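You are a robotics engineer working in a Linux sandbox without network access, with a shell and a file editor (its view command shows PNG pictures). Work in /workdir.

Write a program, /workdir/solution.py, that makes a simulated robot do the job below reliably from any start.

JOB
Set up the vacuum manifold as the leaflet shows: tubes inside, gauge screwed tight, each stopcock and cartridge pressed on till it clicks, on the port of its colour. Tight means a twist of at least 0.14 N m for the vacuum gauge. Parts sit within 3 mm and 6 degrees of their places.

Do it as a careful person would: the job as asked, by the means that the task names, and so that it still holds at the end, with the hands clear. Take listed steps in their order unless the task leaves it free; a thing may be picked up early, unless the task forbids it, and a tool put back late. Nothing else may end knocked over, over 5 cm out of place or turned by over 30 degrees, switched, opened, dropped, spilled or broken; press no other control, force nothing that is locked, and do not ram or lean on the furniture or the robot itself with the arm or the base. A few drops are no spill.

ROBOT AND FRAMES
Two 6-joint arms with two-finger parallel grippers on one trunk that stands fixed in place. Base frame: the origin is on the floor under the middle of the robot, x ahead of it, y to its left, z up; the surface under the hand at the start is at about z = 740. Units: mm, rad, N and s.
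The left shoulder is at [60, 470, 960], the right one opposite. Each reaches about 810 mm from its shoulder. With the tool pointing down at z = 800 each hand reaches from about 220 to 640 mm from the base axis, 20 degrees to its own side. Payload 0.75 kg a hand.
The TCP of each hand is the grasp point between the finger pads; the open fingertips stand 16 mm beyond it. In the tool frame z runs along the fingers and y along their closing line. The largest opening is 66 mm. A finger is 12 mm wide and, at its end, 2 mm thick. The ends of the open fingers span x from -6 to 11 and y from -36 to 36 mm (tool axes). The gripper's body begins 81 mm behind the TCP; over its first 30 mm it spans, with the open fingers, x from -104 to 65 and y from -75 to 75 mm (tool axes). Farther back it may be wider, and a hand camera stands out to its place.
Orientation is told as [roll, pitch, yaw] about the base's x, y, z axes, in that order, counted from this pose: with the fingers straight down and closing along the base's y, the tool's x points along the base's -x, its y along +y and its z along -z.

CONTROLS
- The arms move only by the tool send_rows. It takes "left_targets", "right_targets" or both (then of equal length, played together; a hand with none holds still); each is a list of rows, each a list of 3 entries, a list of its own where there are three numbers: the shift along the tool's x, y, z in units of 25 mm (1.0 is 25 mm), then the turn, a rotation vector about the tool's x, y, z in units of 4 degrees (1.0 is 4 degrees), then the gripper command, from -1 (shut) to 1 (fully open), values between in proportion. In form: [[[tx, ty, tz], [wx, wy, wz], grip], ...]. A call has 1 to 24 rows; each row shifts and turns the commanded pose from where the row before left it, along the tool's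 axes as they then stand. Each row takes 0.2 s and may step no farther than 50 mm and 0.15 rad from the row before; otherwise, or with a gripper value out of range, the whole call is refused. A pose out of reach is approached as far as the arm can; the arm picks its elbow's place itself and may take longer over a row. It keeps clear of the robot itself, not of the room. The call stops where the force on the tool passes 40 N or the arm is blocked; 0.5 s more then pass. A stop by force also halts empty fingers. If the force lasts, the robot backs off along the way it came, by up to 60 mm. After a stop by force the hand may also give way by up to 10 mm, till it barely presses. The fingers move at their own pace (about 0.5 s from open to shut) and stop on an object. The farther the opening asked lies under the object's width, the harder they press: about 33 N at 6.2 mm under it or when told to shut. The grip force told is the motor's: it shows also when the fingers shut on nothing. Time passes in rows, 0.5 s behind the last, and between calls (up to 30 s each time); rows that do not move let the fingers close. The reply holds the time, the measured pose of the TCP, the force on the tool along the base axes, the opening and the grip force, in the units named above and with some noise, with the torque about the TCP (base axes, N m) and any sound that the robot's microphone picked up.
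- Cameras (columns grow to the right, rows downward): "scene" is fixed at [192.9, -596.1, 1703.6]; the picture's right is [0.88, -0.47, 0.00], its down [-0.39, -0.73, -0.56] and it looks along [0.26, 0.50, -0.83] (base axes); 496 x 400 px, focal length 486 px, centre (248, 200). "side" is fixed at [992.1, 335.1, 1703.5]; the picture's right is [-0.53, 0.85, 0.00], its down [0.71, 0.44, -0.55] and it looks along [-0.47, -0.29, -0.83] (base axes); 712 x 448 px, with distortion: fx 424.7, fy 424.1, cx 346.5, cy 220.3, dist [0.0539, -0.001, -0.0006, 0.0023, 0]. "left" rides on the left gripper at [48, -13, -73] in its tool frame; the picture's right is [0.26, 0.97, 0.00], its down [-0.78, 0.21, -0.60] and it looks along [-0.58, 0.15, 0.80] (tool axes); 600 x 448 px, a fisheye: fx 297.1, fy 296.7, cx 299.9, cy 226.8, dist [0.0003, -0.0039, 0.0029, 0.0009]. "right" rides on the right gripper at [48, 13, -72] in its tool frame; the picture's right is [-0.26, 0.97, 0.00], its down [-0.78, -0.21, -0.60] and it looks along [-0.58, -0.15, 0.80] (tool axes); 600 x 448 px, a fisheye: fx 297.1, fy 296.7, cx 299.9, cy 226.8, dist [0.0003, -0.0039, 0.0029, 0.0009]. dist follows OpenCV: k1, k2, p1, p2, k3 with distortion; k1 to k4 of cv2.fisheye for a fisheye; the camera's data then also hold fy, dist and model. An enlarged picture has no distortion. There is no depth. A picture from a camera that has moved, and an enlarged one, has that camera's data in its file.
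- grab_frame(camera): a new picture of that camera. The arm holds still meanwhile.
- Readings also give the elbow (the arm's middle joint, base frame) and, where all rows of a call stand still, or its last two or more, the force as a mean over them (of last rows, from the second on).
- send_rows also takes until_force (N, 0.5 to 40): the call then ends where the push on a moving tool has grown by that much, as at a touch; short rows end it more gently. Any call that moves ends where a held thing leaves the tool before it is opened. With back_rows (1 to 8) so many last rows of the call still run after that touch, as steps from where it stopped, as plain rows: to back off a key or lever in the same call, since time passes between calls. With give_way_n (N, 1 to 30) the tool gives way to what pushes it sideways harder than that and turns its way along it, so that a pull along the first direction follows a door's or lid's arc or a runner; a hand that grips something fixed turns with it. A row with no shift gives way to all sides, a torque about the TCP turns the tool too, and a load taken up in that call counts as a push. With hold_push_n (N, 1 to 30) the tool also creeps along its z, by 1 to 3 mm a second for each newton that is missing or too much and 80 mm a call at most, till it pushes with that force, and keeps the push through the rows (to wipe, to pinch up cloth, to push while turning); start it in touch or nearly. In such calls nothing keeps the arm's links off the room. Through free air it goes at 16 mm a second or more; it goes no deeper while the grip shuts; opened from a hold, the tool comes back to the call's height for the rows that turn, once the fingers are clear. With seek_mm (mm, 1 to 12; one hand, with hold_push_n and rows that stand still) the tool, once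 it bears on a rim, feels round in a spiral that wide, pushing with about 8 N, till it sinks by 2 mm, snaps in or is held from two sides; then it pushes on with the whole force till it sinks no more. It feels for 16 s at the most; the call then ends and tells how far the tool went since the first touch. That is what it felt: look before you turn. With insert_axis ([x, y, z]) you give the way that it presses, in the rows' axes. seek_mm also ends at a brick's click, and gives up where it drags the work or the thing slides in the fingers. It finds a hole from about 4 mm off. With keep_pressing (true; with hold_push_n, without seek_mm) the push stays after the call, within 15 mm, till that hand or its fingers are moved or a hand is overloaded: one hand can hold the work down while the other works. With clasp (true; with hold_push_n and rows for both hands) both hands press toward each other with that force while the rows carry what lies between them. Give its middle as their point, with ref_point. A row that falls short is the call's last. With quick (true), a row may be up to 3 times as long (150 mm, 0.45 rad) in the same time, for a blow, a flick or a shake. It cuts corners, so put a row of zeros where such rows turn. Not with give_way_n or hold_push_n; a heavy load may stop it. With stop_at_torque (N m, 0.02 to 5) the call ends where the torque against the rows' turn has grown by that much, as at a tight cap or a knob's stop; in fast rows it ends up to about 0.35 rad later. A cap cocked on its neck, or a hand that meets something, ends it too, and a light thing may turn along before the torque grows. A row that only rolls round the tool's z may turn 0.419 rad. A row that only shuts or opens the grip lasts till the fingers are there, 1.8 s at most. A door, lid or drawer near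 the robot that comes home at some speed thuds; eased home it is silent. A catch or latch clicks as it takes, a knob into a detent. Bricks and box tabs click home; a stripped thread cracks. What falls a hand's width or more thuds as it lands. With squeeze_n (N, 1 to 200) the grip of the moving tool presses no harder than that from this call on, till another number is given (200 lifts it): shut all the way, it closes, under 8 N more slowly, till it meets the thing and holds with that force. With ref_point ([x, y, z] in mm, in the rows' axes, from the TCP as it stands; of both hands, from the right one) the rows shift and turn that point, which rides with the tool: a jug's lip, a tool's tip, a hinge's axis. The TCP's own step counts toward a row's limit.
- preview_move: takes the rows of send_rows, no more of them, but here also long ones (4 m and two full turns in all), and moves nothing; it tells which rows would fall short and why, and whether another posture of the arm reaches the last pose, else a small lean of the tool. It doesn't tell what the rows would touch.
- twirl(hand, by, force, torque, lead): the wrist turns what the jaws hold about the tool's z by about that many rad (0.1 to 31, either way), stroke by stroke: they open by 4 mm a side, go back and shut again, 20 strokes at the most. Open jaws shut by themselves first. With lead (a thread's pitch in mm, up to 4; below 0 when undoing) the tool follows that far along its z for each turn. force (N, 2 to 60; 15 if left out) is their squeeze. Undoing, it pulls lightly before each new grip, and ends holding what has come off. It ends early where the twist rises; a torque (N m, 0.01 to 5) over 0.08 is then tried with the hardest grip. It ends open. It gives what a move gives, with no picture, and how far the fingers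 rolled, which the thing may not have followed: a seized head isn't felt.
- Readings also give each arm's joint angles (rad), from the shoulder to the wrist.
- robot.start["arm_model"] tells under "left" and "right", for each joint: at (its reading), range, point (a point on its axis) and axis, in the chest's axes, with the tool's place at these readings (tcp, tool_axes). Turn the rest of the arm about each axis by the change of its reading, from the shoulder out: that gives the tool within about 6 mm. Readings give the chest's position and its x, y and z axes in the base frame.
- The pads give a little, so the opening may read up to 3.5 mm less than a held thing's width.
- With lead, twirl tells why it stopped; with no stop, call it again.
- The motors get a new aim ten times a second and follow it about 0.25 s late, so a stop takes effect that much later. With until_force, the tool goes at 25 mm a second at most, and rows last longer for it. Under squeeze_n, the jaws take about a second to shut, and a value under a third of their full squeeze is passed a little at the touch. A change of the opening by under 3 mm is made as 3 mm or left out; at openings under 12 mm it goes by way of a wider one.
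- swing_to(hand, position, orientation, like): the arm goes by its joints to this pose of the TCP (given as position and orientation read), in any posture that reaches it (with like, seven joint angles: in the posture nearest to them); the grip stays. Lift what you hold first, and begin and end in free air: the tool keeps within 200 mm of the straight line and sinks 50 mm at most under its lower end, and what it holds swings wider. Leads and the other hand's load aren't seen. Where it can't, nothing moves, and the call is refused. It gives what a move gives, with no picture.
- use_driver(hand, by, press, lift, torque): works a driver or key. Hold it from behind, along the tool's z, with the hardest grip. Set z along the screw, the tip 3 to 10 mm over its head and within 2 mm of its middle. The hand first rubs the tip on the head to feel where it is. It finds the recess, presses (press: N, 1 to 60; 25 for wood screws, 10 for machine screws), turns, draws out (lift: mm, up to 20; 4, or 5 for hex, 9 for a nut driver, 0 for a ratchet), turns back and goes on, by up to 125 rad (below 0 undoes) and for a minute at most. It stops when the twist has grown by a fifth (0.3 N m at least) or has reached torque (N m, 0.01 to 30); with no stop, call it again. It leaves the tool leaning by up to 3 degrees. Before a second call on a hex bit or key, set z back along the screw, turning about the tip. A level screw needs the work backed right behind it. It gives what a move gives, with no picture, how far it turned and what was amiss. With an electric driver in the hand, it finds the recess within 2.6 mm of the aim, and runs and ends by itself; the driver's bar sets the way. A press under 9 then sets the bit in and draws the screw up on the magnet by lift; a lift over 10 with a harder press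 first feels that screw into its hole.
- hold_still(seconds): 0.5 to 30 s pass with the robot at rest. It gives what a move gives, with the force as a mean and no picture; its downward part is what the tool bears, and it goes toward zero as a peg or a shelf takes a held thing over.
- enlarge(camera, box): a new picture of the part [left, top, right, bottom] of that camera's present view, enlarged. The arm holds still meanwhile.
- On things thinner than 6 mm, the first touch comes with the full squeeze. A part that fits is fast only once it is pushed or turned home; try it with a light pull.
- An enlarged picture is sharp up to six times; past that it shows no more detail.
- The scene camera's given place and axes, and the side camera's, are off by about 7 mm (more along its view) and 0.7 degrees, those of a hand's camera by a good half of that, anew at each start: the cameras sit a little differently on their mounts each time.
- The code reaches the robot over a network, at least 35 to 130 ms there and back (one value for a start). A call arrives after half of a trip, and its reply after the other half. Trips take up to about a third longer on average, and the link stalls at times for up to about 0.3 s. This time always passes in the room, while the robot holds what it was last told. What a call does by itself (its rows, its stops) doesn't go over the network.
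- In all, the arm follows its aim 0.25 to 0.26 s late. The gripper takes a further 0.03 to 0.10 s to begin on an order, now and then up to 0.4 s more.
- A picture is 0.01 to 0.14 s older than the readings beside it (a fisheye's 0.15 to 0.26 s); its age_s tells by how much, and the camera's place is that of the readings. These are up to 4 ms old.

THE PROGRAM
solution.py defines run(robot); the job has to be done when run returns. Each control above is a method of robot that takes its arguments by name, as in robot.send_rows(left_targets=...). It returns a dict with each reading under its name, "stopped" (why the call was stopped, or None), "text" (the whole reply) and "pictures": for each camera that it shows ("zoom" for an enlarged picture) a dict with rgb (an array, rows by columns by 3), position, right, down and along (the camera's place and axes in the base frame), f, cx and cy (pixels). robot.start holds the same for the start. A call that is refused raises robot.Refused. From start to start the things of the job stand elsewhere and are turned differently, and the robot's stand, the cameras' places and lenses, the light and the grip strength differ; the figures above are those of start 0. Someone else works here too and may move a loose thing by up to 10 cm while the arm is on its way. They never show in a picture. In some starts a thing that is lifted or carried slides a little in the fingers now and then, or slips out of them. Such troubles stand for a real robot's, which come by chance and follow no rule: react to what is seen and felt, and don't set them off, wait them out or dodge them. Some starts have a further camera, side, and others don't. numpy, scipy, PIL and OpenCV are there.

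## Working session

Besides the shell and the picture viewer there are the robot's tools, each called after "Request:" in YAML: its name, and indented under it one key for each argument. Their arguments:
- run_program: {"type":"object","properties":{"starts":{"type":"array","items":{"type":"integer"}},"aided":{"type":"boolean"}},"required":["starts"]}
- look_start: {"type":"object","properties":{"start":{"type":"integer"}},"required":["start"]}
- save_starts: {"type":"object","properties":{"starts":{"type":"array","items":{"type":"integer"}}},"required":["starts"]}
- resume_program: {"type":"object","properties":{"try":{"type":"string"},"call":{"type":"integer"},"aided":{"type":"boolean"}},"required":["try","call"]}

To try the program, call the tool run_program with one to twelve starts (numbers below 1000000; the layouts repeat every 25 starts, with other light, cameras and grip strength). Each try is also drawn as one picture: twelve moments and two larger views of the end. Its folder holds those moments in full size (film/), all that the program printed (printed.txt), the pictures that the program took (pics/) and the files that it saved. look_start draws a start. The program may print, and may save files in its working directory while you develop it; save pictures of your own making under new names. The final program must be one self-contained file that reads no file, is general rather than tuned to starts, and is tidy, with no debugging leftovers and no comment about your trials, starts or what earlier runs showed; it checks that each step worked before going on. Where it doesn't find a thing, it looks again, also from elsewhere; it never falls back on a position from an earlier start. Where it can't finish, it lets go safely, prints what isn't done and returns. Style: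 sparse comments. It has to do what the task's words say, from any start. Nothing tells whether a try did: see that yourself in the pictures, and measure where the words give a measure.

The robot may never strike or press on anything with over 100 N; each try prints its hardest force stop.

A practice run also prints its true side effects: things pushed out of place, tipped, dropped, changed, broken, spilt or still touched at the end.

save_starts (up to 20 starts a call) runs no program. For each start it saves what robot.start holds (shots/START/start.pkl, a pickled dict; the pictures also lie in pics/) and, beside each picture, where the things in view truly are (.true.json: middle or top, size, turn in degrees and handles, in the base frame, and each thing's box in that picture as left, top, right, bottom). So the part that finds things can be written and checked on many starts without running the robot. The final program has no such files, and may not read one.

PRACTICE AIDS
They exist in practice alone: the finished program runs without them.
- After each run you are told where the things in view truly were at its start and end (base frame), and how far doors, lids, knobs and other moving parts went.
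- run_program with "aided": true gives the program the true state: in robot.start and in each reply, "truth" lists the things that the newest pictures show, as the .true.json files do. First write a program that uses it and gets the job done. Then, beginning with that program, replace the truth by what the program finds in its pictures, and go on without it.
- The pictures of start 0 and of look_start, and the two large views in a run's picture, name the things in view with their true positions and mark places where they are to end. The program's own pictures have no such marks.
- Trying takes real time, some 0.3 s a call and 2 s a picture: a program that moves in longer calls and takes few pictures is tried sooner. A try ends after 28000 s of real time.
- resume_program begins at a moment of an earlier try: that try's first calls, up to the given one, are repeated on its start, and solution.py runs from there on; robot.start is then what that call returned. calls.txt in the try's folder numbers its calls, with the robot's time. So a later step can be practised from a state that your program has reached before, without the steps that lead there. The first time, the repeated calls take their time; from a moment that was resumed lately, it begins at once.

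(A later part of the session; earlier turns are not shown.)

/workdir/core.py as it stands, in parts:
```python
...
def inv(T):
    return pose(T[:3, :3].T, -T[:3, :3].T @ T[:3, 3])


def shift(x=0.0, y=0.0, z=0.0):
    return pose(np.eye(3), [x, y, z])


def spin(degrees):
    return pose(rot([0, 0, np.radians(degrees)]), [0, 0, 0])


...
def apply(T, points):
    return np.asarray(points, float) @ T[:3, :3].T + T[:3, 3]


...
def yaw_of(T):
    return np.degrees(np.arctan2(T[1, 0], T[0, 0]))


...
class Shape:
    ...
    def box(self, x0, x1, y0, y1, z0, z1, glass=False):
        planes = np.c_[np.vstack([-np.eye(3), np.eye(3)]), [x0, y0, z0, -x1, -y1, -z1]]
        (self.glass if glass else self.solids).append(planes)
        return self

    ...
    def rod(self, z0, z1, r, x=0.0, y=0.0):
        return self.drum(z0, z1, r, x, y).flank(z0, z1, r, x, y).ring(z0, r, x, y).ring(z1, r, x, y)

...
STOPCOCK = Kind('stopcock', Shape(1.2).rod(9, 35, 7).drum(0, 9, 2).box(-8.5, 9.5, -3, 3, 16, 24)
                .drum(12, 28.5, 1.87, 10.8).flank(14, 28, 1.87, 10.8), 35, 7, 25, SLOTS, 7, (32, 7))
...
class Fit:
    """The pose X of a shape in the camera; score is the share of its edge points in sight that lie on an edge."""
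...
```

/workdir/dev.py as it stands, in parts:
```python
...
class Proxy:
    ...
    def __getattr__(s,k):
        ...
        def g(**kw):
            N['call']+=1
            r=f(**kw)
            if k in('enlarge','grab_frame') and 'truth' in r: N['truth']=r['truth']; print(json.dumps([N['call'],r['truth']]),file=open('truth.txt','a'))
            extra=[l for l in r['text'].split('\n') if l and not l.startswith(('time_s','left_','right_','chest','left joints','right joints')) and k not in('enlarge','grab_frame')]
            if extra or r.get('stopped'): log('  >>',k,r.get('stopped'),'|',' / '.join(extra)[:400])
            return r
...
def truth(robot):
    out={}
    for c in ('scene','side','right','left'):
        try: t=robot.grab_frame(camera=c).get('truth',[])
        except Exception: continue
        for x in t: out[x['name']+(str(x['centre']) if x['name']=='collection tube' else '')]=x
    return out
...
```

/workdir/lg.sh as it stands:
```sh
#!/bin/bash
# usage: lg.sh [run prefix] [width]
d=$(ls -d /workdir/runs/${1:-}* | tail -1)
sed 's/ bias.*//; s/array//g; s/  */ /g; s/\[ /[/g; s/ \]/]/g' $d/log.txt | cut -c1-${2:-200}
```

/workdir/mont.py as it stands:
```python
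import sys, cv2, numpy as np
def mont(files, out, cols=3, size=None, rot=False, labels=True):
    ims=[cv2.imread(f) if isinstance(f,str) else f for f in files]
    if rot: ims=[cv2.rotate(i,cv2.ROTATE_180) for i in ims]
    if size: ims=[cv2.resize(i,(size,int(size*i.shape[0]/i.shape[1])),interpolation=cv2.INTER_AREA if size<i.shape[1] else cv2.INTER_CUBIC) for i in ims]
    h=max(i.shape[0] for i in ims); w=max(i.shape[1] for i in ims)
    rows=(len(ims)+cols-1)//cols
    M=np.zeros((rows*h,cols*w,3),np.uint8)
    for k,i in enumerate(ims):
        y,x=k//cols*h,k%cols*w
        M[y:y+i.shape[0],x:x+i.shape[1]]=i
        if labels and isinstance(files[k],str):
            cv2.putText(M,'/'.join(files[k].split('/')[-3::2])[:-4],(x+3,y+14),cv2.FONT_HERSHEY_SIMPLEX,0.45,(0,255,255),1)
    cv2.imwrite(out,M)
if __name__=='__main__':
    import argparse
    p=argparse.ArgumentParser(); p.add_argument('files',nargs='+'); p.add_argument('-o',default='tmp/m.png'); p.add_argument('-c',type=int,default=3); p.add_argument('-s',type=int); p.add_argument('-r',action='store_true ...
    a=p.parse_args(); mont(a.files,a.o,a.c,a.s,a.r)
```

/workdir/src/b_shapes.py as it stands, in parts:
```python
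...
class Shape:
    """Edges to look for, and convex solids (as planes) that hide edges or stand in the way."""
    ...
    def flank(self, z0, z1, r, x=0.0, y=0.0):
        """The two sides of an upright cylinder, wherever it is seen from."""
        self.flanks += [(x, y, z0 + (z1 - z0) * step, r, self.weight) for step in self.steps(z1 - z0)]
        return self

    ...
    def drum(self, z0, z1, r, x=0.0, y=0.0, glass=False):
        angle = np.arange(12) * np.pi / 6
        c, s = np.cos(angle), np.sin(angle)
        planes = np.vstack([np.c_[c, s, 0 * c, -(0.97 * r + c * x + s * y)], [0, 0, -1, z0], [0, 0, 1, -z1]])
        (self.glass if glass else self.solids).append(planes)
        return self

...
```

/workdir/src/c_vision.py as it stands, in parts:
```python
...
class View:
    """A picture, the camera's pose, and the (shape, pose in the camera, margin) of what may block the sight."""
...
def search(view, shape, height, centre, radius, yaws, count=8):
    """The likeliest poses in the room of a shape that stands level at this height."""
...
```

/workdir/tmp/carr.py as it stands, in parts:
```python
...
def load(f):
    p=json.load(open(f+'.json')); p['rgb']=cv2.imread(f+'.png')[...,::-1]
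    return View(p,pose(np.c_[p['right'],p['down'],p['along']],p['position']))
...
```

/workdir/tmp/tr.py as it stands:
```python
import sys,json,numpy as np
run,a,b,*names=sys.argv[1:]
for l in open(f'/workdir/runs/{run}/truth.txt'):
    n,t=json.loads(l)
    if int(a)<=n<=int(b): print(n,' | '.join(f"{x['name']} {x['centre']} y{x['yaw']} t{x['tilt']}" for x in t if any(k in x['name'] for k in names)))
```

```bash
cd /workdir; cat > tmp/events.py <<'E'
import sys,glob,re,numpy as np
for d in sorted(glob.glob('/workdir/runs/'+sys.argv[1]+'*')):
    print('##',d[14:])
    for l in open(d+'/log.txt'):
        l=re.sub(' +',' ',l.replace('array','').replace('[ ','[')).rstrip(); show=False
        if ' inspect ' in l:
            v=[np.array(x.split(),float) for x in re.findall(r'\[([-0-9. ]+)\]',l)[1:]]
            show=np.linalg.norm(v[1])>2.5 or np.linalg.norm(v[2])>3.5 or 'False' in l or float(re.search(r'sc ([0-9.]+)',l)[1])<0.68
        elif ' measure ' in l:
            v=np.array(re.search(r' d \[([-0-9. ]+)\]',l)[1].split(),float); show='FAIL' in l or np.linalg.norm(v)>8 and int(l[1:l.index(']')])>40
        elif '>>' in l: show='snap' not in l
        else: show='False' in l or 'FAIL' in l or 'Error' in l or 'Failed' in l or 'RETRY' in l
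        if show: print(l[:int(sys.argv[2]) if len(sys.argv)>2 else 160])
E
python3 tmp/events.py 026
```

```text
## 026_start10
[204] inspect tube True sc 0.80 sh 0.78 n 115 pinch [-1.7 -0.2 12.6] tip d [-1.9 -0.6 1.7] rot [0.3 -0.9 -0.2] lean 0.9 gap 14.8 0.3s
[530] inspect cartridge True sc 0.91 sh 0.73 n 107 pinch [-1.1 0. 11.9] tip d [-2.5 -0.2 0.4] rot [0.2 -2. -0.1] lean 1.3 gap 15.6 0.3s
## 026_start11
[169] inspect tube True sc 0.70 sh 0.82 n 104 pinch [-0.1 -0. 10.3] tip d [2.7 -0.3 -1.6] rot [0.2 1.8 -0.1] lean 2.5 gap 14.6 0.3s
## 026_start3
## 026_start7
[252] inspect gauge True sc 0.97 sh 0.87 n 114 pinch [-0.9 0. 15.8] tip d [-0.1 0.1 5.4] rot [-0.2 0. 0. ] lean 0.2 gap 38.3 0.2s
[351] inspect stopcock True sc 0.77 sh 0.60 n 48 pinch [-0.5 0. 11. ] tip d [0.1 0.2 -0.5] rot [-2.4 0.1 -4.2] lean 0.6 gap 12.5 0.3s
[474] inspect cartridge True sc 0.95 sh 0.69 n 107 pinch [1.1 -0. 7. ] tip d [-3.8 0.2 -0.2] rot [-0.3 -6.2 0.1] lean 6.4 gap 14.5 0.2s
[499] inspect cartridge True sc 0.91 sh 0.74 n 108 pinch [5.2 0.1 11.2] tip d [-1.2 0.6 1.7] rot [-0.6 -6.2 0.2] lean 6.3 gap 15.1 0.3s
## 026_start8
[49] >> send_rows stopped in row 7 (right hand): the force on the tool passed its limit at 40 N (the readings are from after the stop); the commanded pose is no
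[50] >> send_rows None | stops so far: 1, the hardest at 40 N
[51] >> send_rows None | stops so far: 1, the hardest at 40 N
[52] >> send_rows None | stops so far: 1, the hardest at 40 N
[53] >> send_rows None | stops so far: 1, the hardest at 40 N
[54] >> send_rows None | stops so far: 1, the hardest at 40 N
[55] >> send_rows None | stops so far: 1, the hardest at 40 N
[56] >> send_rows None | stops so far: 1, the hardest at 40 N
[58] >> send_rows None | stops so far: 1, the hardest at 40 N
[59] >> send_rows None | stops so far: 1, the hardest at 40 N
[61] >> send_rows None | stops so far: 1, the hardest at 40 N
[62] >> send_rows None | stops so far: 1, the hardest at 40 N
[64] >> send_rows None | stops so far: 1, the hardest at 40 N
[65] >> send_rows None | stops so far: 1, the hardest at 40 N
[66] >> send_rows None | stops so far: 1, the hardest at 40 N
[68] >> send_rows None | stops so far: 1, the hardest at 40 N
[69] >> send_rows None | stops so far: 1, the hardest at 40 N
[70] >> send_rows None | stops so far: 1, the hardest at 40 N
[73] >> send_rows None | stops so far: 1, the hardest at 40 N
[75] >> send_rows None | stops so far: 1, the hardest at 40 N
[76] >> send_rows None | stops so far: 1, the hardest at 40 N
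[77] >> send_rows None | stops so far: 1, the hardest at 40 N
[79] >> send_rows None | stops so far: 1, the hardest at 40 N
[80] >> send_rows None | stops so far: 1, the hardest at 40 N
[81] >> send_rows None | stops so far: 1, the hardest at 40 N
[82] >> send_rows None | stops so far: 1, the hardest at 40 N
[83] >> send_rows None | stops so far: 1, the hardest at 40 N
[84] >> send_rows None | stops so far: 1, the hardest at 40 N
[86] >> send_rows None | stops so far: 1, the hardest at 40 N
[87] >> send_rows None | stops so far: 1, the hardest at 40 N
[88] >> send_rows None | stops so far: 1, the hardest at 40 N
[90] >> send_rows None | stops so far: 1, the hardest at 40 N
[91] >> send_rows None | stops so far: 1, the hardest at 40 N
[93] >> send_rows None | stops so far: 1, the hardest at 40 N
[94] >> send_rows None | stops so far: 1, the hardest at 40 N
[95] >> send_rows None | stops so far: 1, the hardest at 40 N
[96] >> send_rows None | stops so far: 1, the hardest at 40 N
[97] >> send_rows None | stops so far: 1, the hardest at 40 N
[98] >> send_rows None | stops so far: 1, the hardest at 40 N
[100] >> send_rows None | stops so far: 1, the hardest at 40 N
[101] >> send_rows None | stops so far: 1, the hardest at 40 N
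[104] >> send_rows None | stops so far: 1, the hardest at 40 N
[107] >> send_rows None | stops so far: 1, the hardest at 40 N
[108] >> send_rows None | stops so far: 1, the hardest at 40 N
[109] >> send_rows None | stops so far: 1, the hardest at 40 N
[110] >> send_rows None | stops so far: 1, the hardest at 40 N
[111] >> send_rows None | stops so far: 1, the hardest at 40 N
[112] >> send_rows None | stops so far: 1, the hardest at 40 N
[113] >> send_rows None | stops so far: 1, the hardest at 40 N
[114] >> send_rows None | stops so far: 1, the hardest at 40 N
[116] >> send_rows None | stops so far: 1, the hardest at 40 N
[117] >> send_rows None | stops so far: 1, the hardest at 40 N
[119] >> send_rows None | stops so far: 1, the hardest at 40 N
[120] >> send_rows None | stops so far: 1, the hardest at 40 N
[121] >> send_rows None | stops so far: 1, the hardest at 40 N
[122] >> send_rows None | stops so far: 1, the hardest at 40 N
[124] >> send_rows None | stops so far: 1, the hardest at 40 N
[125] >> send_rows None | stops so far: 1, the hardest at 40 N
[128] >> send_rows None | stops so far: 1, the hardest at 40 N
[131] >> send_rows None | stops so far: 1, the hardest at 40 N
[132] >> send_rows None | stops so far: 1, the hardest at 40 N
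[133] >> send_rows None | stops so far: 1, the hardest at 40 N
[134] >> send_rows None | stops so far: 1, the hardest at 40 N
[135] >> send_rows None | stops so far: 1, the hardest at 40 N
[136] >> send_rows None | stops so far: 1, the hardest at 40 N
[137] >> send_rows None | stops so far: 1, the hardest at 40 N
[138] >> send_rows None | stops so far: 1, the hardest at 40 N
[140] >> send_rows None | stops so far: 1, the hardest at 40 N
[141] >> send_rows None | stops so far: 1, the hardest at 40 N
[143] >> send_rows None | stops so far: 1, the hardest at 40 N
[144] >> send_rows None | stops so far: 1, the hardest at 40 N
[146] >> send_rows None | stops so far: 1, the hardest at 40 N
[147] >> send_rows None | stops so far: 1, the hardest at 40 N
[150] >> send_rows None | stops so far: 1, the hardest at 40 N
[153] >> send_rows None | stops so far: 1, the hardest at 40 N
[154] >> send_rows None | stops so far: 1, the hardest at 40 N
[155] >> send_rows None | stops so far: 1, the hardest at 40 N
[156] >> send_rows None | stops so far: 1, the hardest at 40 N
[157] >> send_rows None | stops so far: 1, the hardest at 40 N
[158] >> send_rows None | stops so far: 1, the hardest at 40 N
[159] >> send_rows None | stops so far: 1, the hardest at 40 N
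[160] >> send_rows None | stops so far: 1, the hardest at 40 N
[162] >> send_rows None | stops so far: 1, the hardest at 40 N
[163] >> send_rows None | stops so far: 1, the hardest at 40 N
[165] >> send_rows None | stops so far: 1, the hardest at 40 N
[166] >> send_rows None | stops so far: 1, the hardest at 40 N
[168] >> send_rows None | stops so far: 1, the hardest at 40 N
[169] >> send_rows None | stops so far: 1, the hardest at 40 N
[172] >> send_rows None | stops so far: 1, the hardest at 40 N
[175] >> send_rows None | stops so far: 1, the hardest at 40 N
[176] >> send_rows None | stops so far: 1, the hardest at 40 N
[177] >> send_rows None | stops so far: 1, the hardest at 40 N
[178] >> send_rows None | stops so far: 1, the hardest at 40 N
[179] >> send_rows None | stops so far: 1, the hardest at 40 N
[180] >> send_rows None | stops so far: 1, the hardest at 40 N
[181] >> send_rows None | stops so far: 1, the hardest at 40 N
[182] >> send_rows None | stops so far: 1, the hardest at 40 N
[183] >> send_rows None | stops so far: 1, the hardest at 40 N
[185] >> send_rows None | stops so far: 1, the hardest at 40 N
[186] >> send_rows None | stops so far: 1, the hardest at 40 N
[188] >> send_rows None | stops so far: 1, the hardest at 40 N
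[189] >> send_rows None | stops so far: 1, the hardest at 40 N
[190] >> send_rows None | stops so far: 1, the hardest at 40 N
[191] inspect tube True sc 0.83 sh 0.82 n 123 pinch [0.5 0. 10.7] tip d [1. -0.7 -2.4] rot [0.5 1.2 -0.3] lean 1.2 gap 14.5 0.3s
[192] >> send_rows None | stops so far: 1, the hardest at 40 N
[193] >> send_rows None | stops so far: 1, the hardest at 40 N
[196] >> send_rows None | stops so far: 1, the hardest at 40 N
[199] >> send_rows None | stops so far: 1, the hardest at 40 N
[200] >> send_rows None | stops so far: 1, the hardest at 40 N
[201] >> send_rows None | stops so far: 1, the hardest at 40 N
[202] >> send_rows None | stops so far: 1, the hardest at 40 N
[203] >> send_rows None | stops so far: 1, the hardest at 40 N
[204] >> send_rows None | stops so far: 1, the hardest at 40 N
[205] >> send_rows None | stops so far: 1, the hardest at 40 N
[206] >> send_rows None | stops so far: 1, the hardest at 40 N
[209] >> send_rows None | stops so far: 1, the hardest at 40 N
[211] >> send_rows None | stops so far: 1, the hardest at 40 N
[212] >> send_rows None | stops so far: 1, the hardest at 40 N
[214] >> send_rows None | stops so far: 1, the hardest at 40 N
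[215] >> send_rows None | stops so far: 1, the hardest at 40 N
[216] >> send_rows None | stops so far: 1, the hardest at 40 N
[217] >> send_rows None | stops so far: 1, the hardest at 40 N
[218] >> send_rows None | stops so far: 1, the hardest at 40 N
[219] >> send_rows None | stops so far: 1, the hardest at 40 N
[220] >> send_rows None | stops so far: 1, the hardest at 40 N
[223] >> send_rows None | stops so far: 1, the hardest at 40 N
[224] >> send_rows None | stops so far: 1, the hardest at 40 N
[225] measure left lid FAIL sc 0.15 sh 0.93 n 74 d [3.6 0.9 -0.9] [-0.1 0.2 2.7] 0.8s
[226] >> send_rows None | stops so far: 1, the hardest at 40 N
[227] measure left lid FAIL sc 0.15 sh 0.95 n 92 d [8.3 1.7 -1.2] [-0.3 -0.2 2.4] 0.8s
[229] >> send_rows None | stops so far: 1, the hardest at 40 N
[231] >> send_rows None | stops so far: 1, the hardest at 40 N
[232] >> send_rows None | stops so far: 1, the hardest at 40 N
[234] >> send_rows None | stops so far: 1, the hardest at 40 N
[235] >> send_rows None | stops so far: 1, the hardest at 40 N
[237] >> send_rows None | stops so far: 1, the hardest at 40 N
[238] >> send_rows None | stops so far: 1, the hardest at 40 N
[239] >> send_rows None | stops so far: 1, the hardest at 40 N
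[242] >> send_rows None | stops so far: 1, the hardest at 40 N
[243] >> send_rows None | stops so far: 1, the hardest at 40 N
[244] >> send_rows None | stops so far: 1, the hardest at 40 N
[246] >> send_rows None | stops so far: 1, the hardest at 40 N
[247] >> send_rows None | stops so far: 1, the hardest at 40 N
[248] >> send_rows None | stops so far: 1, the hardest at 40 N
[250] >> send_rows None | stops so far: 1, the hardest at 40 N
[251] >> send_rows None | stops so far: 1, the hardest at 40 N
[252] >> send_rows None | stops so far: 1, the hardest at 40 N
[253] >> send_rows None | stops so far: 1, the hardest at 40 N
[254] >> send_rows None | stops so far: 1, the hardest at 40 N
[256] >> send_rows None | stops so far: 1, the hardest at 40 N
[257] >> send_rows None | stops so far: 1, the hardest at 40 N
[259] >> send_rows None | stops so far: 1, the hardest at 40 N
[261] >> send_rows None | stops so far: 1, the hardest at 40 N
[262] >> send_rows None | stops so far: 1, the hardest at 40 N
[264] >> send_rows None | stops so far: 1, the hardest at 40 N
[265] >> send_rows None | stops so far: 1, the hardest at 40 N
[267] >> send_rows None | stops so far: 1, the hardest at 40 N
[268] >> send_rows None | stops so far: 1, the hardest at 40 N
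[271] >> send_rows None | stops so far: 1, the hardest at 40 N
[274] >> send_rows None | stops so far: 1, the hardest at 40 N
[275] >> send_rows None | stops so far: 1, the hardest at 40 N
[276] >> send_rows None | stops so far: 1, the hardest at 40 N
[277] >> send_rows None | stops so far: 1, the hardest at 40 N
[278] >> send_rows None | stops so far: 1, the hardest at 40 N
[279] >> send_rows None | stops so far: 1, the hardest at 40 N
[280] >> send_rows None | stops so far: 1, the hardest at 40 N
[281] >> send_rows None | stops so far: 1, the hardest at 40 N
[283] >> send_rows None | stops so far: 1, the hardest at 40 N
[284] >> send_rows None | stops so far: 1, the hardest at 40 N
[285] >> send_rows None | stops so far: 1, the hardest at 40 N
[286] >> send_rows None | stops so far: 1, the hardest at 40 N
[287] >> send_rows None | stops so far: 1, the hardest at 40 N
[288] >> send_rows None | stops so far: 1, the hardest at 40 N
[289] >> send_rows None | stops so far: 1, the hardest at 40 N
[290] >> send_rows None | stops so far: 1, the hardest at 40 N
[291] >> send_rows None | stops so far: 1, the hardest at 40 N
[292] >> send_rows None | stops so far: 1, the hardest at 40 N
[293] >> send_rows None | stops so far: 1, the hardest at 40 N
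[294] >> send_rows None | stops so far: 1, the hardest at 40 N
[295] >> send_rows None | stops so far: 1, the hardest at 40 N
[296] >> send_rows None | stops so far: 1, the hardest at 40 N
[297] >> send_rows None | stops so far: 1, the hardest at 40 N
[298] >> send_rows None | stops so far: 1, the hardest at 40 N
[299] >> send_rows None | stops so far: 1, the hardest at 40 N
[300] >> send_rows None | stops so far: 1, the hardest at 40 N
[301] >> send_rows None | stops so far: 1, the hardest at 40 N
[302] >> send_rows None | stops so far: 1, the hardest at 40 N
[303] >> send_rows None | stops so far: 1, the hardest at 40 N
[304] >> send_rows None | stops so far: 1, the hardest at 40 N
[305] >> send_rows None | stops so far: 1, the hardest at 40 N
[306] >> send_rows None | stops so far: 1, the hardest at 40 N
[307] >> send_rows None | stops so far: 1, the hardest at 40 N
[308] >> send_rows None | stops so far: 1, the hardest at 40 N
[309] >> send_rows None | stops so far: 1, the hardest at 40 N
[310] >> send_rows None | stops so far: 1, the hardest at 40 N
[311] >> send_rows None | stops so far: 1, the hardest at 40 N
[312] >> send_rows None | stops so far: 1, the hardest at 40 N
[314] >> send_rows None | stops so far: 1, the hardest at 40 N
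[315] >> send_rows None | stops so far: 1, the hardest at 40 N
[317] >> send_rows None | stops so far: 1, the hardest at 40 N
[318] >> send_rows None | stops so far: 1, the hardest at 40 N
[320] >> send_rows None | stops so far: 1, the hardest at 40 N
[321] >> send_rows None | stops so far: 1, the hardest at 40 N
[322] >> send_rows None | stops so far: 1, the hardest at 40 N
[323] >> send_rows None | stops so far: 1, the hardest at 40 N
[325] >> send_rows None | stops so far: 1, the hardest at 40 N
[326] >> send_rows None | stops so far: 1, the hardest at 40 N
[329] >> send_rows None | stops so far: 1, the hardest at 40 N
[332] >> send_rows None | stops so far: 1, the hardest at 40 N
[333] >> send_rows None | stops so far: 1, the hardest at 40 N
[334] >> send_rows None | stops so far: 1, the hardest at 40 N
[335] >> send_rows None | stops so far: 1, the hardest at 40 N
[336] >> send_rows None | stops so far: 1, the hardest at 40 N
[338] >> send_rows None | stops so far: 1, the hardest at 40 N
[339] >> send_rows None | stops so far: 1, the hardest at 40 N
[340] >> send_rows None | stops so far: 1, the hardest at 40 N
[341] >> send_rows None | stops so far: 1, the hardest at 40 N
[342] >> send_rows None | stops so far: 1, the hardest at 40 N
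[344] >> send_rows None | stops so far: 1, the hardest at 40 N
[345] >> send_rows None | stops so far: 1, the hardest at 40 N
[347] >> send_rows None | stops so far: 1, the hardest at 40 N
[348] >> send_rows None | stops so far: 1, the hardest at 40 N
[349] >> send_rows None | stops so far: 1, the hardest at 40 N
[351] >> send_rows None | stops so far: 1, the hardest at 40 N
[352] >> send_rows None | stops so far: 1, the hardest at 40 N
[355] >> send_rows None | stops so far: 1, the hardest at 40 N
[358] >> send_rows None | stops so far: 1, the hardest at 40 N
[359] >> send_rows None | stops so far: 1, the hardest at 40 N
[360] >> send_rows None | stops so far: 1, the hardest at 40 N
[362] >> send_rows None | stops so far: 1, the hardest at 40 N
[363] >> send_rows None | stops so far: 1, the hardest at 40 N
[364] >> send_rows None | stops so far: 1, the hardest at 40 N
[365] >> send_rows None | stops so far: 1, the hardest at 40 N
[366] >> send_rows None | stops so far: 1, the hardest at 40 N
[368] >> send_rows None | stops so far: 1, the hardest at 40 N
[369] >> send_rows None | stops so far: 1, the hardest at 40 N
[371] >> send_rows None | stops so far: 1, the hardest at 40 N
[372] >> send_rows None | stops so far: 1, the hardest at 40 N
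[373] >> send_rows None | stops so far: 1, the hardest at 40 N
[374] >> send_rows None | stops so far: 1, the hardest at 40 N
[375] >> send_rows None | stops so far: 1, the hardest at 40 N
[377] >> send_rows None | stops so far: 1, the hardest at 40 N
[378] >> send_rows None | stops so far: 1, the hardest at 40 N
[381] >> send_rows None | stops so far: 1, the hardest at 40 N
[384] >> send_rows None | stops so far: 1, the hardest at 40 N
[385] >> send_rows None | stops so far: 1, the hardest at 40 N
[386] >> send_rows None | stops so far: 1, the hardest at 40 N
[388] >> send_rows None | stops so far: 1, the hardest at 40 N
[389] >> send_rows None | stops so far: 1, the hardest at 40 N
[390] >> send_rows None | stops so far: 1, the hardest at 40 N
[391] >> send_rows None | stops so far: 1, the hardest at 40 N
[392] >> send_rows None | stops so far: 1, the hardest at 40 N
[394] >> send_rows None | stops so far: 1, the hardest at 40 N
[395] >> send_rows None | stops so far: 1, the hardest at 40 N
[397] >> send_rows None | stops so far: 1, the hardest at 40 N
[398] >> send_rows None | stops so far: 1, the hardest at 40 N
[399] >> send_rows None | stops so far: 1, the hardest at 40 N
[400] >> send_rows None | stops so far: 1, the hardest at 40 N
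[402] >> send_rows None | stops so far: 1, the hardest at 40 N
[403] >> send_rows None | stops so far: 1, the hardest at 40 N
[406] >> send_rows None | stops so far: 1, the hardest at 40 N
[409] >> send_rows None | stops so far: 1, the hardest at 40 N
[410] >> send_rows None | stops so far: 1, the hardest at 40 N
[411] >> send_rows None | stops so far: 1, the hardest at 40 N
[413] >> send_rows None | stops so far: 1, the hardest at 40 N
[414] >> send_rows None | stops so far: 1, the hardest at 40 N
[415] >> send_rows None | stops so far: 1, the hardest at 40 N
[416] >> send_rows None | stops so far: 1, the hardest at 40 N
[417] >> send_rows None | stops so far: 1, the hardest at 40 N
[419] >> send_rows None | stops so far: 1, the hardest at 40 N
[420] >> send_rows None | stops so far: 1, the hardest at 40 N
[422] >> send_rows None | stops so far: 1, the hardest at 40 N
[423] >> send_rows None | stops so far: 1, the hardest at 40 N
[424] >> send_rows None | stops so far: 1, the hardest at 40 N
[426] >> send_rows None | stops so far: 1, the hardest at 40 N
[427] >> send_rows None | stops so far: 1, the hardest at 40 N
[430] >> send_rows None | stops so far: 1, the hardest at 40 N
[433] >> send_rows None | stops so far: 1, the hardest at 40 N
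[434] >> send_rows None | stops so far: 1, the hardest at 40 N
[435] >> send_rows None | stops so far: 1, the hardest at 40 N
[436] >> send_rows None | stops so far: 1, the hardest at 40 N
[438] >> send_rows None | stops so far: 1, the hardest at 40 N
[439] >> send_rows None | stops so far: 1, the hardest at 40 N
[440] >> send_rows None | stops so far: 1, the hardest at 40 N
[441] >> send_rows None | stops so far: 1, the hardest at 40 N
[443] >> send_rows None | stops so far: 1, the hardest at 40 N
[444] >> send_rows None | stops so far: 1, the hardest at 40 N
[446] >> send_rows None | stops so far: 1, the hardest at 40 N
[447] >> send_rows None | stops so far: 1, the hardest at 40 N
[449] >> send_rows None | stops so far: 1, the hardest at 40 N
[450] >> send_rows None | stops so far: 1, the hardest at 40 N
[452] >> send_rows None | stops so far: 1, the hardest at 40 N
[453] >> send_rows None | stops so far: 1, the hardest at 40 N
[456] >> send_rows None | stops so far: 1, the hardest at 40 N
[459] >> send_rows None | stops so far: 1, the hardest at 40 N
[460] >> send_rows None | stops so far: 1, the hardest at 40 N
[461] >> send_rows None | stops so far: 1, the hardest at 40 N
[463] >> send_rows None | stops so far: 1, the hardest at 40 N
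[464] >> send_rows None | stops so far: 1, the hardest at 40 N
[465] >> send_rows None | stops so far: 1, the hardest at 40 N
[466] >> send_rows None | stops so far: 1, the hardest at 40 N
[467] >> send_rows None | stops so far: 1, the hardest at 40 N
[469] >> send_rows None | stops so far: 1, the hardest at 40 N
[470] >> send_rows None | stops so far: 1, the hardest at 40 N
[472] >> send_rows None | stops so far: 1, the hardest at 40 N
[473] >> send_rows None | stops so far: 1, the hardest at 40 N
[474] >> send_rows None | stops so far: 1, the hardest at 40 N
[475] >> send_rows None | stops so far: 1, the hardest at 40 N
[476] >> send_rows None | stops so far: 1, the hardest at 40 N
[478] >> send_rows None | stops so far: 1, the hardest at 40 N
[481] >> send_rows None | stops so far: 1, the hardest at 40 N
[484] >> send_rows None | stops so far: 1, the hardest at 40 N
[485] >> send_rows None | stops so far: 1, the hardest at 40 N
[486] >> send_rows None | stops so far: 1, the hardest at 40 N
[488] >> send_rows None | stops so far: 1, the hardest at 40 N
[489] >> send_rows None | stops so far: 1, the hardest at 40 N
[490] >> send_rows None | stops so far: 1, the hardest at 40 N
[491] >> send_rows None | stops so far: 1, the hardest at 40 N
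[492] >> send_rows None | stops so far: 1, the hardest at 40 N
[494] >> send_rows None | stops so far: 1, the hardest at 40 N
[495] >> send_rows None | stops so far: 1, the hardest at 40 N
[497] >> send_rows None | stops so far: 1, the hardest at 40 N
[498] >> send_rows None | stops so far: 1, the hardest at 40 N
[500] >> send_rows None | stops so far: 1, the hardest at 40 N
[501] >> send_rows None | stops so far: 1, the hardest at 40 N
[504] >> send_rows None | stops so far: 1, the hardest at 40 N
[507] >> send_rows None | stops so far: 1, the hardest at 40 N
[508] >> send_rows None | stops so far: 1, the hardest at 40 N
[509] >> send_rows None | stops so far: 1, the hardest at 40 N
[510] >> send_rows None | stops so far: 1, the hardest at 40 N
[511] >> send_rows None | stops so far: 1, the hardest at 40 N
[512] >> send_rows None | stops so far: 1, the hardest at 40 N
[513] >> send_rows None | stops so far: 1, the hardest at 40 N
[515] >> send_rows None | stops so far: 1, the hardest at 40 N
[516] >> send_rows None | stops so far: 1, the hardest at 40 N
[517] >> send_rows None | stops so far: 1, the hardest at 40 N
[518] >> send_rows None | stops so far: 1, the hardest at 40 N
[519] >> send_rows None | stops so far: 1, the hardest at 40 N
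[521] >> send_rows None | stops so far: 1, the hardest at 40 N
[522] >> send_rows None | stops so far: 1, the hardest at 40 N
[524] >> send_rows None | stops so far: 1, the hardest at 40 N
[525] >> send_rows None | stops so far: 1, the hardest at 40 N
[526] >> send_rows None | stops so far: 1, the hardest at 40 N
[527] >> send_rows None | stops so far: 1, the hardest at 40 N
[528] >> send_rows None | stops so far: 1, the hardest at 40 N
[530] >> send_rows None | stops so far: 1, the hardest at 40 N
[531] >> send_rows None | stops so far: 1, the hardest at 40 N
[534] >> send_rows None | stops so far: 1, the hardest at 40 N
[537] >> send_rows None | stops so far: 1, the hardest at 40 N
[538] >> send_rows None | stops so far: 1, the hardest at 40 N
[539] >> send_rows None | stops so far: 1, the hardest at 40 N
[541] >> send_rows None | stops so far: 1, the hardest at 40 N
[542] >> send_rows None | stops so far: 1, the hardest at 40 N
[543] >> send_rows None | stops so far: 1, the hardest at 40 N
[544] >> send_rows None | stops so far: 1, the hardest at 40 N
[545] >> send_rows None | stops so far: 1, the hardest at 40 N
[547] >> send_rows None | stops so far: 1, the hardest at 40 N
[548] >> send_rows None | stops so far: 1, the hardest at 40 N
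[550] >> send_rows None | stops so far: 1, the hardest at 40 N
[551] >> send_rows None | stops so far: 1, the hardest at 40 N
[552] >> send_rows None | stops so far: 1, the hardest at 40 N
[554] >> send_rows None | stops so far: 1, the hardest at 40 N
[557] >> send_rows None | stops so far: 1, the hardest at 40 N
[560] >> send_rows None | stops so far: 1, the hardest at 40 N
[561] >> send_rows None | stops so far: 1, the hardest at 40 N
[562] >> send_rows None | stops so far: 1, the hardest at 40 N
[563] >> send_rows None | stops so far: 1, the hardest at 40 N
[565] >> send_rows None | stops so far: 1, the hardest at 40 N
[566] >> send_rows None | stops so far: 1, the hardest at 40 N
[567] >> send_rows None | stops so far: 1, the hardest at 40 N
[568] >> send_rows None | stops so far: 1, the hardest at 40 N
[570] >> send_rows None | stops so far: 1, the hardest at 40 N
[571] >> send_rows None | stops so far: 1, the hardest at 40 N
## 026_start9
[268] measure left lid FAIL sc 0.14 sh 0.86 n 67 d [0.8 -1.7 1.7] [-0.5 0.3 -0.6] 0.7s
[271] measure left lid FAIL sc 0.22 sh 0.95 n 134 d [-2.8 -13.6 0.6] [-0.4 -0.6 -7.4] 0.8s
```

```bash
cd /workdir; ./lg.sh 026_start7 170 | sed -n '/===== put_cock:2/,/===== put_cock:3/p'; python3 tmp/tr.py 026_start7 330 375 "green stop" lid | sed 's/\.0//g'
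```

```text
[342] ===== put_cock:2
[344] travel right [347.6 -181. 813.9] miss [1.1 0.1 1.1] 0.3 deg gap 65.5 str 363 q5 0.68
[345] measure right stopcock rack (([382.5, -247.7, 741.]), -63.3, 'lean 0.1') sc 0.92 sh 0.54 n 197 d [0.1 0. 0.] [0.1 -0. 0.4] 0.6s
[346] slide right [347.1 -181.3 809.9] miss [0.4 0.2 0.7] 0.1 deg gap 31.6 str 363 q5 0.67
[347] slide right [347.1 -181.3 783.9] miss [0.1 0. -0.7] 0.1 deg gap 31.6 str 361 q5 0.61
[348] measure right stopcock rack (([382.7, -247.8, 741.1]), -63.6, 'lean 0.2') sc 0.89 sh 0.50 n 198 d [0.2 0.1 0.] [0.1 -0.2 0.] 0.6s
[349] jaws [('right', 0.0, 12.5, 33.2, ([347. , -181.5, 783.]))]
[350] slide right [347. -181.5 804.] miss [-0.8 0.4 -1.6] 0.4 deg gap 12.5 str 362 q5 0.66
[351] inspect stopcock True sc 0.77 sh 0.60 n 48 pinch [-0.5 0. 11.] tip d [0.1 0.2 -0.5] rot [-2.4 0.1 -4.2] lean 0.6 gap 12.5 0.3s
[351] took ('stopcock', 0) 1.8s
[353] travel right [316.3 38.8 938.2] miss [-0.2 0.4 1.1] 0.4 deg gap 12.5 str 515 q5 0.94
[354] inspect stopcock True sc 0.77 sh 0.59 n 47 pinch [-0.4 0.1 10.9] tip d [0. 0.1 -0.] rot [-0.7 0. -1.2] lean 0.4 gap 12.5 0.3s
[355] measure right lid (([339.1, 19. , 832.4]), -76.0, 'lean 0.1') sc 0.95 sh 0.43 n 315 d [-0.6 0.1 1.] [0.1 -0. -0.2] 0.2s
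[356] slide right [316.1 39.5 919.1] miss [-1. 0.7 -0.6] 0.3 deg gap 12.5 str 509 q5 0.89
[357] inspect stopcock True sc 0.77 sh 0.60 n 48 pinch [-0.4 0.1 10.9] tip d [-0. 0. 0.] rot [-0.1 -0. -0.2] lean 0.1 gap 12.5 0.3s
[358] measure right lid (([338.9, 18.3, 832.]), -76.1, 'lean 0.3') sc 0.93 sh 0.34 n 279 d [0.1 -0.2 0.4] [-0. -0.3 -0.3] 0.2s
[359] slide right [316.1 39.3 915.6] miss [-0.9 -0.3 -0.] 0.3 deg gap 12.5 str 508 q5 0.88
[360] lower to 5.0 push 0 got [-0.4 -0.8 5.5] [-0.1 0.2 0.] F [0.4 2.2 -0.6] gap 12.5
[361] lower to 0 push 2.5 got [-0.3 -0.3 0.8] [-0.1 0.1 -0.1] F [5.4 7. 6.6] gap 12.5
[363] >> send_rows None | heard: snap
[363] press True h -0.4 [-0.5 -0.4 -0.1]
[364] jaws [('right', 0.0, 12.5, 33.0, ([315.6, 38.7, 904.2]))]
[365] jaws [('right', 34, 33.6, 0.1, ([315.4, 38.9, 904.3]))]
[366] checkpoint put_cock2
[366] ===== put_cock:3
330 manifold lid [330, 18, 855] y-76 t0 | green stopcock [338, -177, 764] y-63 t0
331 manifold lid [330, 18, 855] y-76 t0 | green stopcock [338, -177, 764] y-63 t0
333 manifold lid [330, 18, 855] y-76 t0 | green stopcock [338, -177, 764] y-63 t0
334 manifold lid [330, 18, 855] y-76 t0 | green stopcock [338, -177, 764] y-63 t0
345 manifold lid [330, 18, 855] y-76 t0 | green stopcock [338, -177, 764] y-63 t0
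348 manifold lid [330, 18, 855] y-76 t0 | green stopcock [338, -177, 764] y-63 t0
351 manifold lid [330, 18, 855] y-76 t0 | green stopcock [337, -178, 785] y-63 t1
354 manifold lid [330, 18, 855] y-76 t0 | green stopcock [308, 42, 921] y-80 t0
355 manifold lid [330, 18, 855] y-76 t0 | green stopcock [308, 42, 921] y-80 t0
357 manifold lid [330, 18, 855] y-76 t0 | green stopcock [307, 43, 901] y-82 t0
358 manifold lid [330, 18, 855] y-76 t0 | green stopcock [307, 43, 901] y-82 t0
369 manifold lid [329, 18, 855] y-76 t0 | green stopcock [308, 42, 887] y-82 t0
372 manifold lid [329, 18, 855] y-76 t0 | green stopcock [308, 42, 887] y-82 t0
375 manifold lid [329, 18, 855] y-76 t0 | green stopcock [308, 42, 887] y-82 t0
```

```bash
cd /workdir; sed -i "s/elif '>>' in l: show='snap' not in l/elif '>>' in l: show='snap' not in l and not re.search(r'None . stops so far: [^\/]*$',l)/" tmp/events.py; sed -i "s/l.startswith(('time_s',/l.startswith(('stops so far','time_s',/" dev.py; python3 mont.py runs/026_start7/ov/357_held_stopcock.jpg $(ls runs/026_start10/ov/*held_stopcock.jpg | sed -n '3p;9p') $(ls runs/026_start9/ov/*held_stopcock.jpg | sed -n '9p') $(ls runs/026_start8/ov/*held_stopcock.jpg | sed -n '6p') $(ls runs/026_start11/ov/*held_stopcock.jpg | sed -n '6p') -o tmp/a.png -c 3 -s 560
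```

```text
(no output)
```

View /workdir/tmp/a.png

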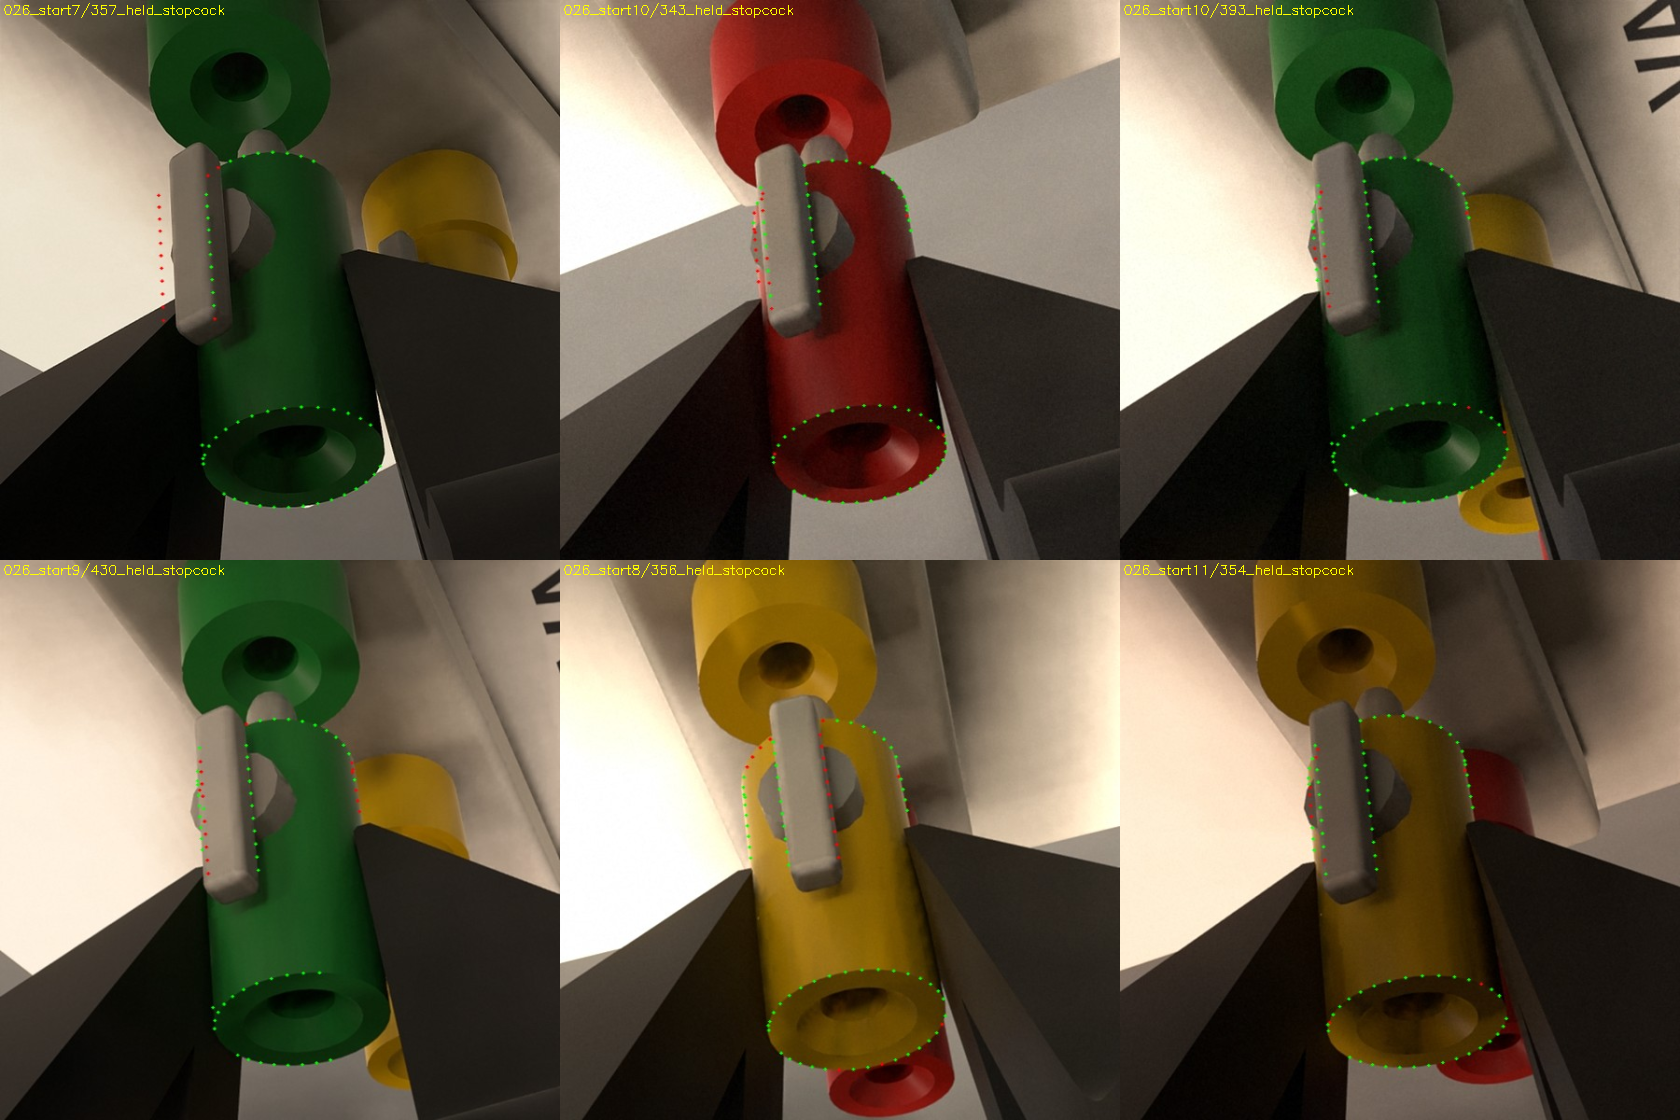

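```bash
cd /workdir; cat > tmp/lever2.py <<'E'
import sys; sys.path.insert(0,'/workdir')
from dev import *
import glob, json, re, itertools
data=[]
for d in sorted(glob.glob('runs/026_*')):
    tr={n:t for n,t in map(json.loads,open(d+'/truth.txt'))}
    fs=sorted(glob.glob(d+'/pk/*held_stopcock.pkl'))
    for f in fs:
        n=int(f.split('/')[-1][:3]); pic,cam,bl,X,_=pickle.load(open(f,'rb'))
        T=cam@X; c=apply(T,[2,0,17.5])
        s=min([x for x in tr[n] if 'stopcock' in x['name']],key=lambda x:np.linalg.norm(x['centre']-c))
        v=View(pic,cam); v.blockers=bl
        data.append((f,v,X@spin(s['yaw']-yaw_of(T))))
def cock(x0=9.3,x1=12.4,w=1.55,r=0.6,z0=11,z1=29):
    s=Shape(1.2).rod(9,35,7).drum(0,9,2).box(-8.5,9.5,-3,3,16,24).box(x0,x1,-w,w,z0,z1)
    for x,y in itertools.product((x0+r,x1-r),(r-w,w-r)): s.flank(z0+1,z1-1,r,x,y)
    return s
def ev(sh,step=3):
    e=[];sc=[]
    for f,v,X in data[::step]:
        g=Fit(v,sh,X,(1,1,1,.03,.03,.06),(5,4,3,3),shift(z=25)); e.append(yaw_of(inv(X)@g.X)); sc.append(g.score)
    return np.array(e),np.array(sc)
if __name__=='__main__':
  e,s=ev(STOPCOCK.shape); print('old %.2f %.2f sc %.3f'%(e.mean(),e.std(),s.mean()))
  res=[]
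  for x0,x1,w in itertools.product((8.6,9,9.5),(12,12.5,13),(1.4,1.6,1.8)):
    e,s=ev(cock(x0,x1,w)); res.append((s.mean(),x0,x1,w,e.mean(),e.std()))
  for r in sorted(res)[::-1][:8]: print(*np.round(r,3))
E
python3 tmp/lever2.py
```

```text
old -0.10 0.61 sc 0.770
0.737 9.0 12.0 1.8 0.11 0.645
0.7 8.6 12.0 1.6 0.074 0.523
0.68 8.6 12.5 1.4 -0.047 0.576
0.677 8.6 12.0 1.4 -0.116 0.762
0.675 8.6 12.0 1.8 0.132 0.476
0.672 8.6 12.5 1.6 0.014 0.547
0.668 9.0 12.5 1.6 -0.298 0.585
0.66 8.6 12.5 1.8 -0.047 0.672
```

```bash
cd /workdir; cat > tmp/yaws.py <<'E'
import sys,json,glob,numpy as np
for d in sorted(glob.glob('/workdir/runs/'+sys.argv[1]+'*')):
    hist={}
    for n,t in map(json.loads,open(d+'/truth.txt')):
        lid=[x for x in t if x['name']=='manifold lid']
        for x in t:
            if 'stopcock' in x['name'] and lid and x['centre'][2]>880:
                h=hist.setdefault(x['name'],[]); v=(int(x['centre'][2]),int(x['yaw']-lid[0]['yaw']))
                if not h or h[-1]!=v: h.append(v)
    print(d[14:],' | '.join(' '.join('%d'%v[1] if v[0]>890 else '[%d]'%v[1] for v in h[:5]) for h in hist.values()))
E
python3 tmp/yaws.py 026; python3 tmp/yaws.py 025_start[156]; ./lg.sh 026_start10 170 | sed -n '/===== put_cock:0/,/===== put_cock:1/p' | tail -17
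```

```text
026_start10 2 2 [5] | 1 0 [0] | 2 2 2 [2] | 2 2 2 [2] | [0]
026_start11 2 2 [2] | 2 2 [2] | 2 2 2 [1] | 2 2 [2] | [2]
026_start3 0 -1 [-1] | 0 0 0 [0] | 0 0 [0] | 2 2 2 [2] | [0]
026_start7 1 1 0 0 [0] | 0 0 0 [0] [-1] | -4 -6 [-6] [-7] [-6] | 1 0 0 [0] [1] | [2]
026_start8 0 0 [0] | 0 0 [-1] | 0 0 [-1] [0] [-1] | 1 0 [0] | [0]
026_start9 0 0 0 [0] | 3 3 [2] | 2 3 [4] [3] | 2 3 [3] [2] | [0]
025_start1 2 1 [1] [2] | 0 0 [0] | 0 0 0 [0] | 0 1 1 [0] | [1]
025_start5 1 1 1 [-1] | 0 -1 [-1] | -1 -1 [-1] [0] [-1] | -1 0 [-1] | [-1]
025_start6 1 0 [0] [-1] | 0 1 [0] | 0 0 -1 [-1] | 0 -1 [-1] | [-1]
[337] took ('stopcock', 2) 2.3s
[339] travel right [296.5 105.1 938.8] miss [-2.1 -1.3 1.2] 0.4 deg gap 12.9 str 566 q5 1.12
[340] inspect stopcock True sc 0.84 sh 0.71 n 70 pinch [-0.1 -0.1 11.6] tip d [0. -0. 0.2] rot [-0.1 0. -0.1] lean 0.2 gap 12.9 0.3s
[341] measure right lid (([313. , 11. , 831.7]), -90.3, 'lean 0.3') sc 0.86 sh 0.48 n 277 d [-1. 0.9 0.2] [0.1 0.3 -0.2] 0.6s
[342] slide right [297.5 105.8 919.6] miss [-1.7 -0.5 -1.8] 0.4 deg gap 12.9 str 561 q5 1.05
[343] inspect stopcock True sc 0.81 sh 0.71 n 67 pinch [-0. -0.1 11.5] tip d [0.1 0. -0.1] rot [0. 0.1 0.1] lean 0.4 gap 12.9 0.3s
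[344] measure right lid (([312.5, 11. , 831.6]), -90.5, 'lean 0.1') sc 0.88 sh 0.43 n 260 d [-0.9 0.1 0.] [-0. 0.2 -0.4] 0.6s
[345] slide right [297.4 106.1 916.3] miss [-1.7 -1.4 -0.9] 0.4 deg gap 12.9 str 560 q5 1.05
[346] slide right [297.4 106.1 916.3] miss [-0.2 0.3 -0.5] 0.2 deg gap 12.9 str 560 q5 1.06
[347] lower to 5.0 push 0 got [-1.6 -1.4 7.9] [-0.2 0.4 0.2] F [2.5 3.4 0.4] gap 12.9
[348] lower to 0 push 2.5 got [-1.1 -0.5 0.9] [0. 0.4 0.1] F [3.1 6.8 5.5] gap 12.5
[350] >> send_rows None | heard: snap
[350] press True h -1.0 [-3.3 -7.9 -3.6]
[351] jaws [('right', 0.0, 12.5, 32.3, ([296.1, 105.4, 904.3]))]
[352] jaws [('right', 34, 33.8, 0.0, ([295.2, 105.8, 904.7]))]
[353] checkpoint put_cock0
[353] ===== put_cock:1
```

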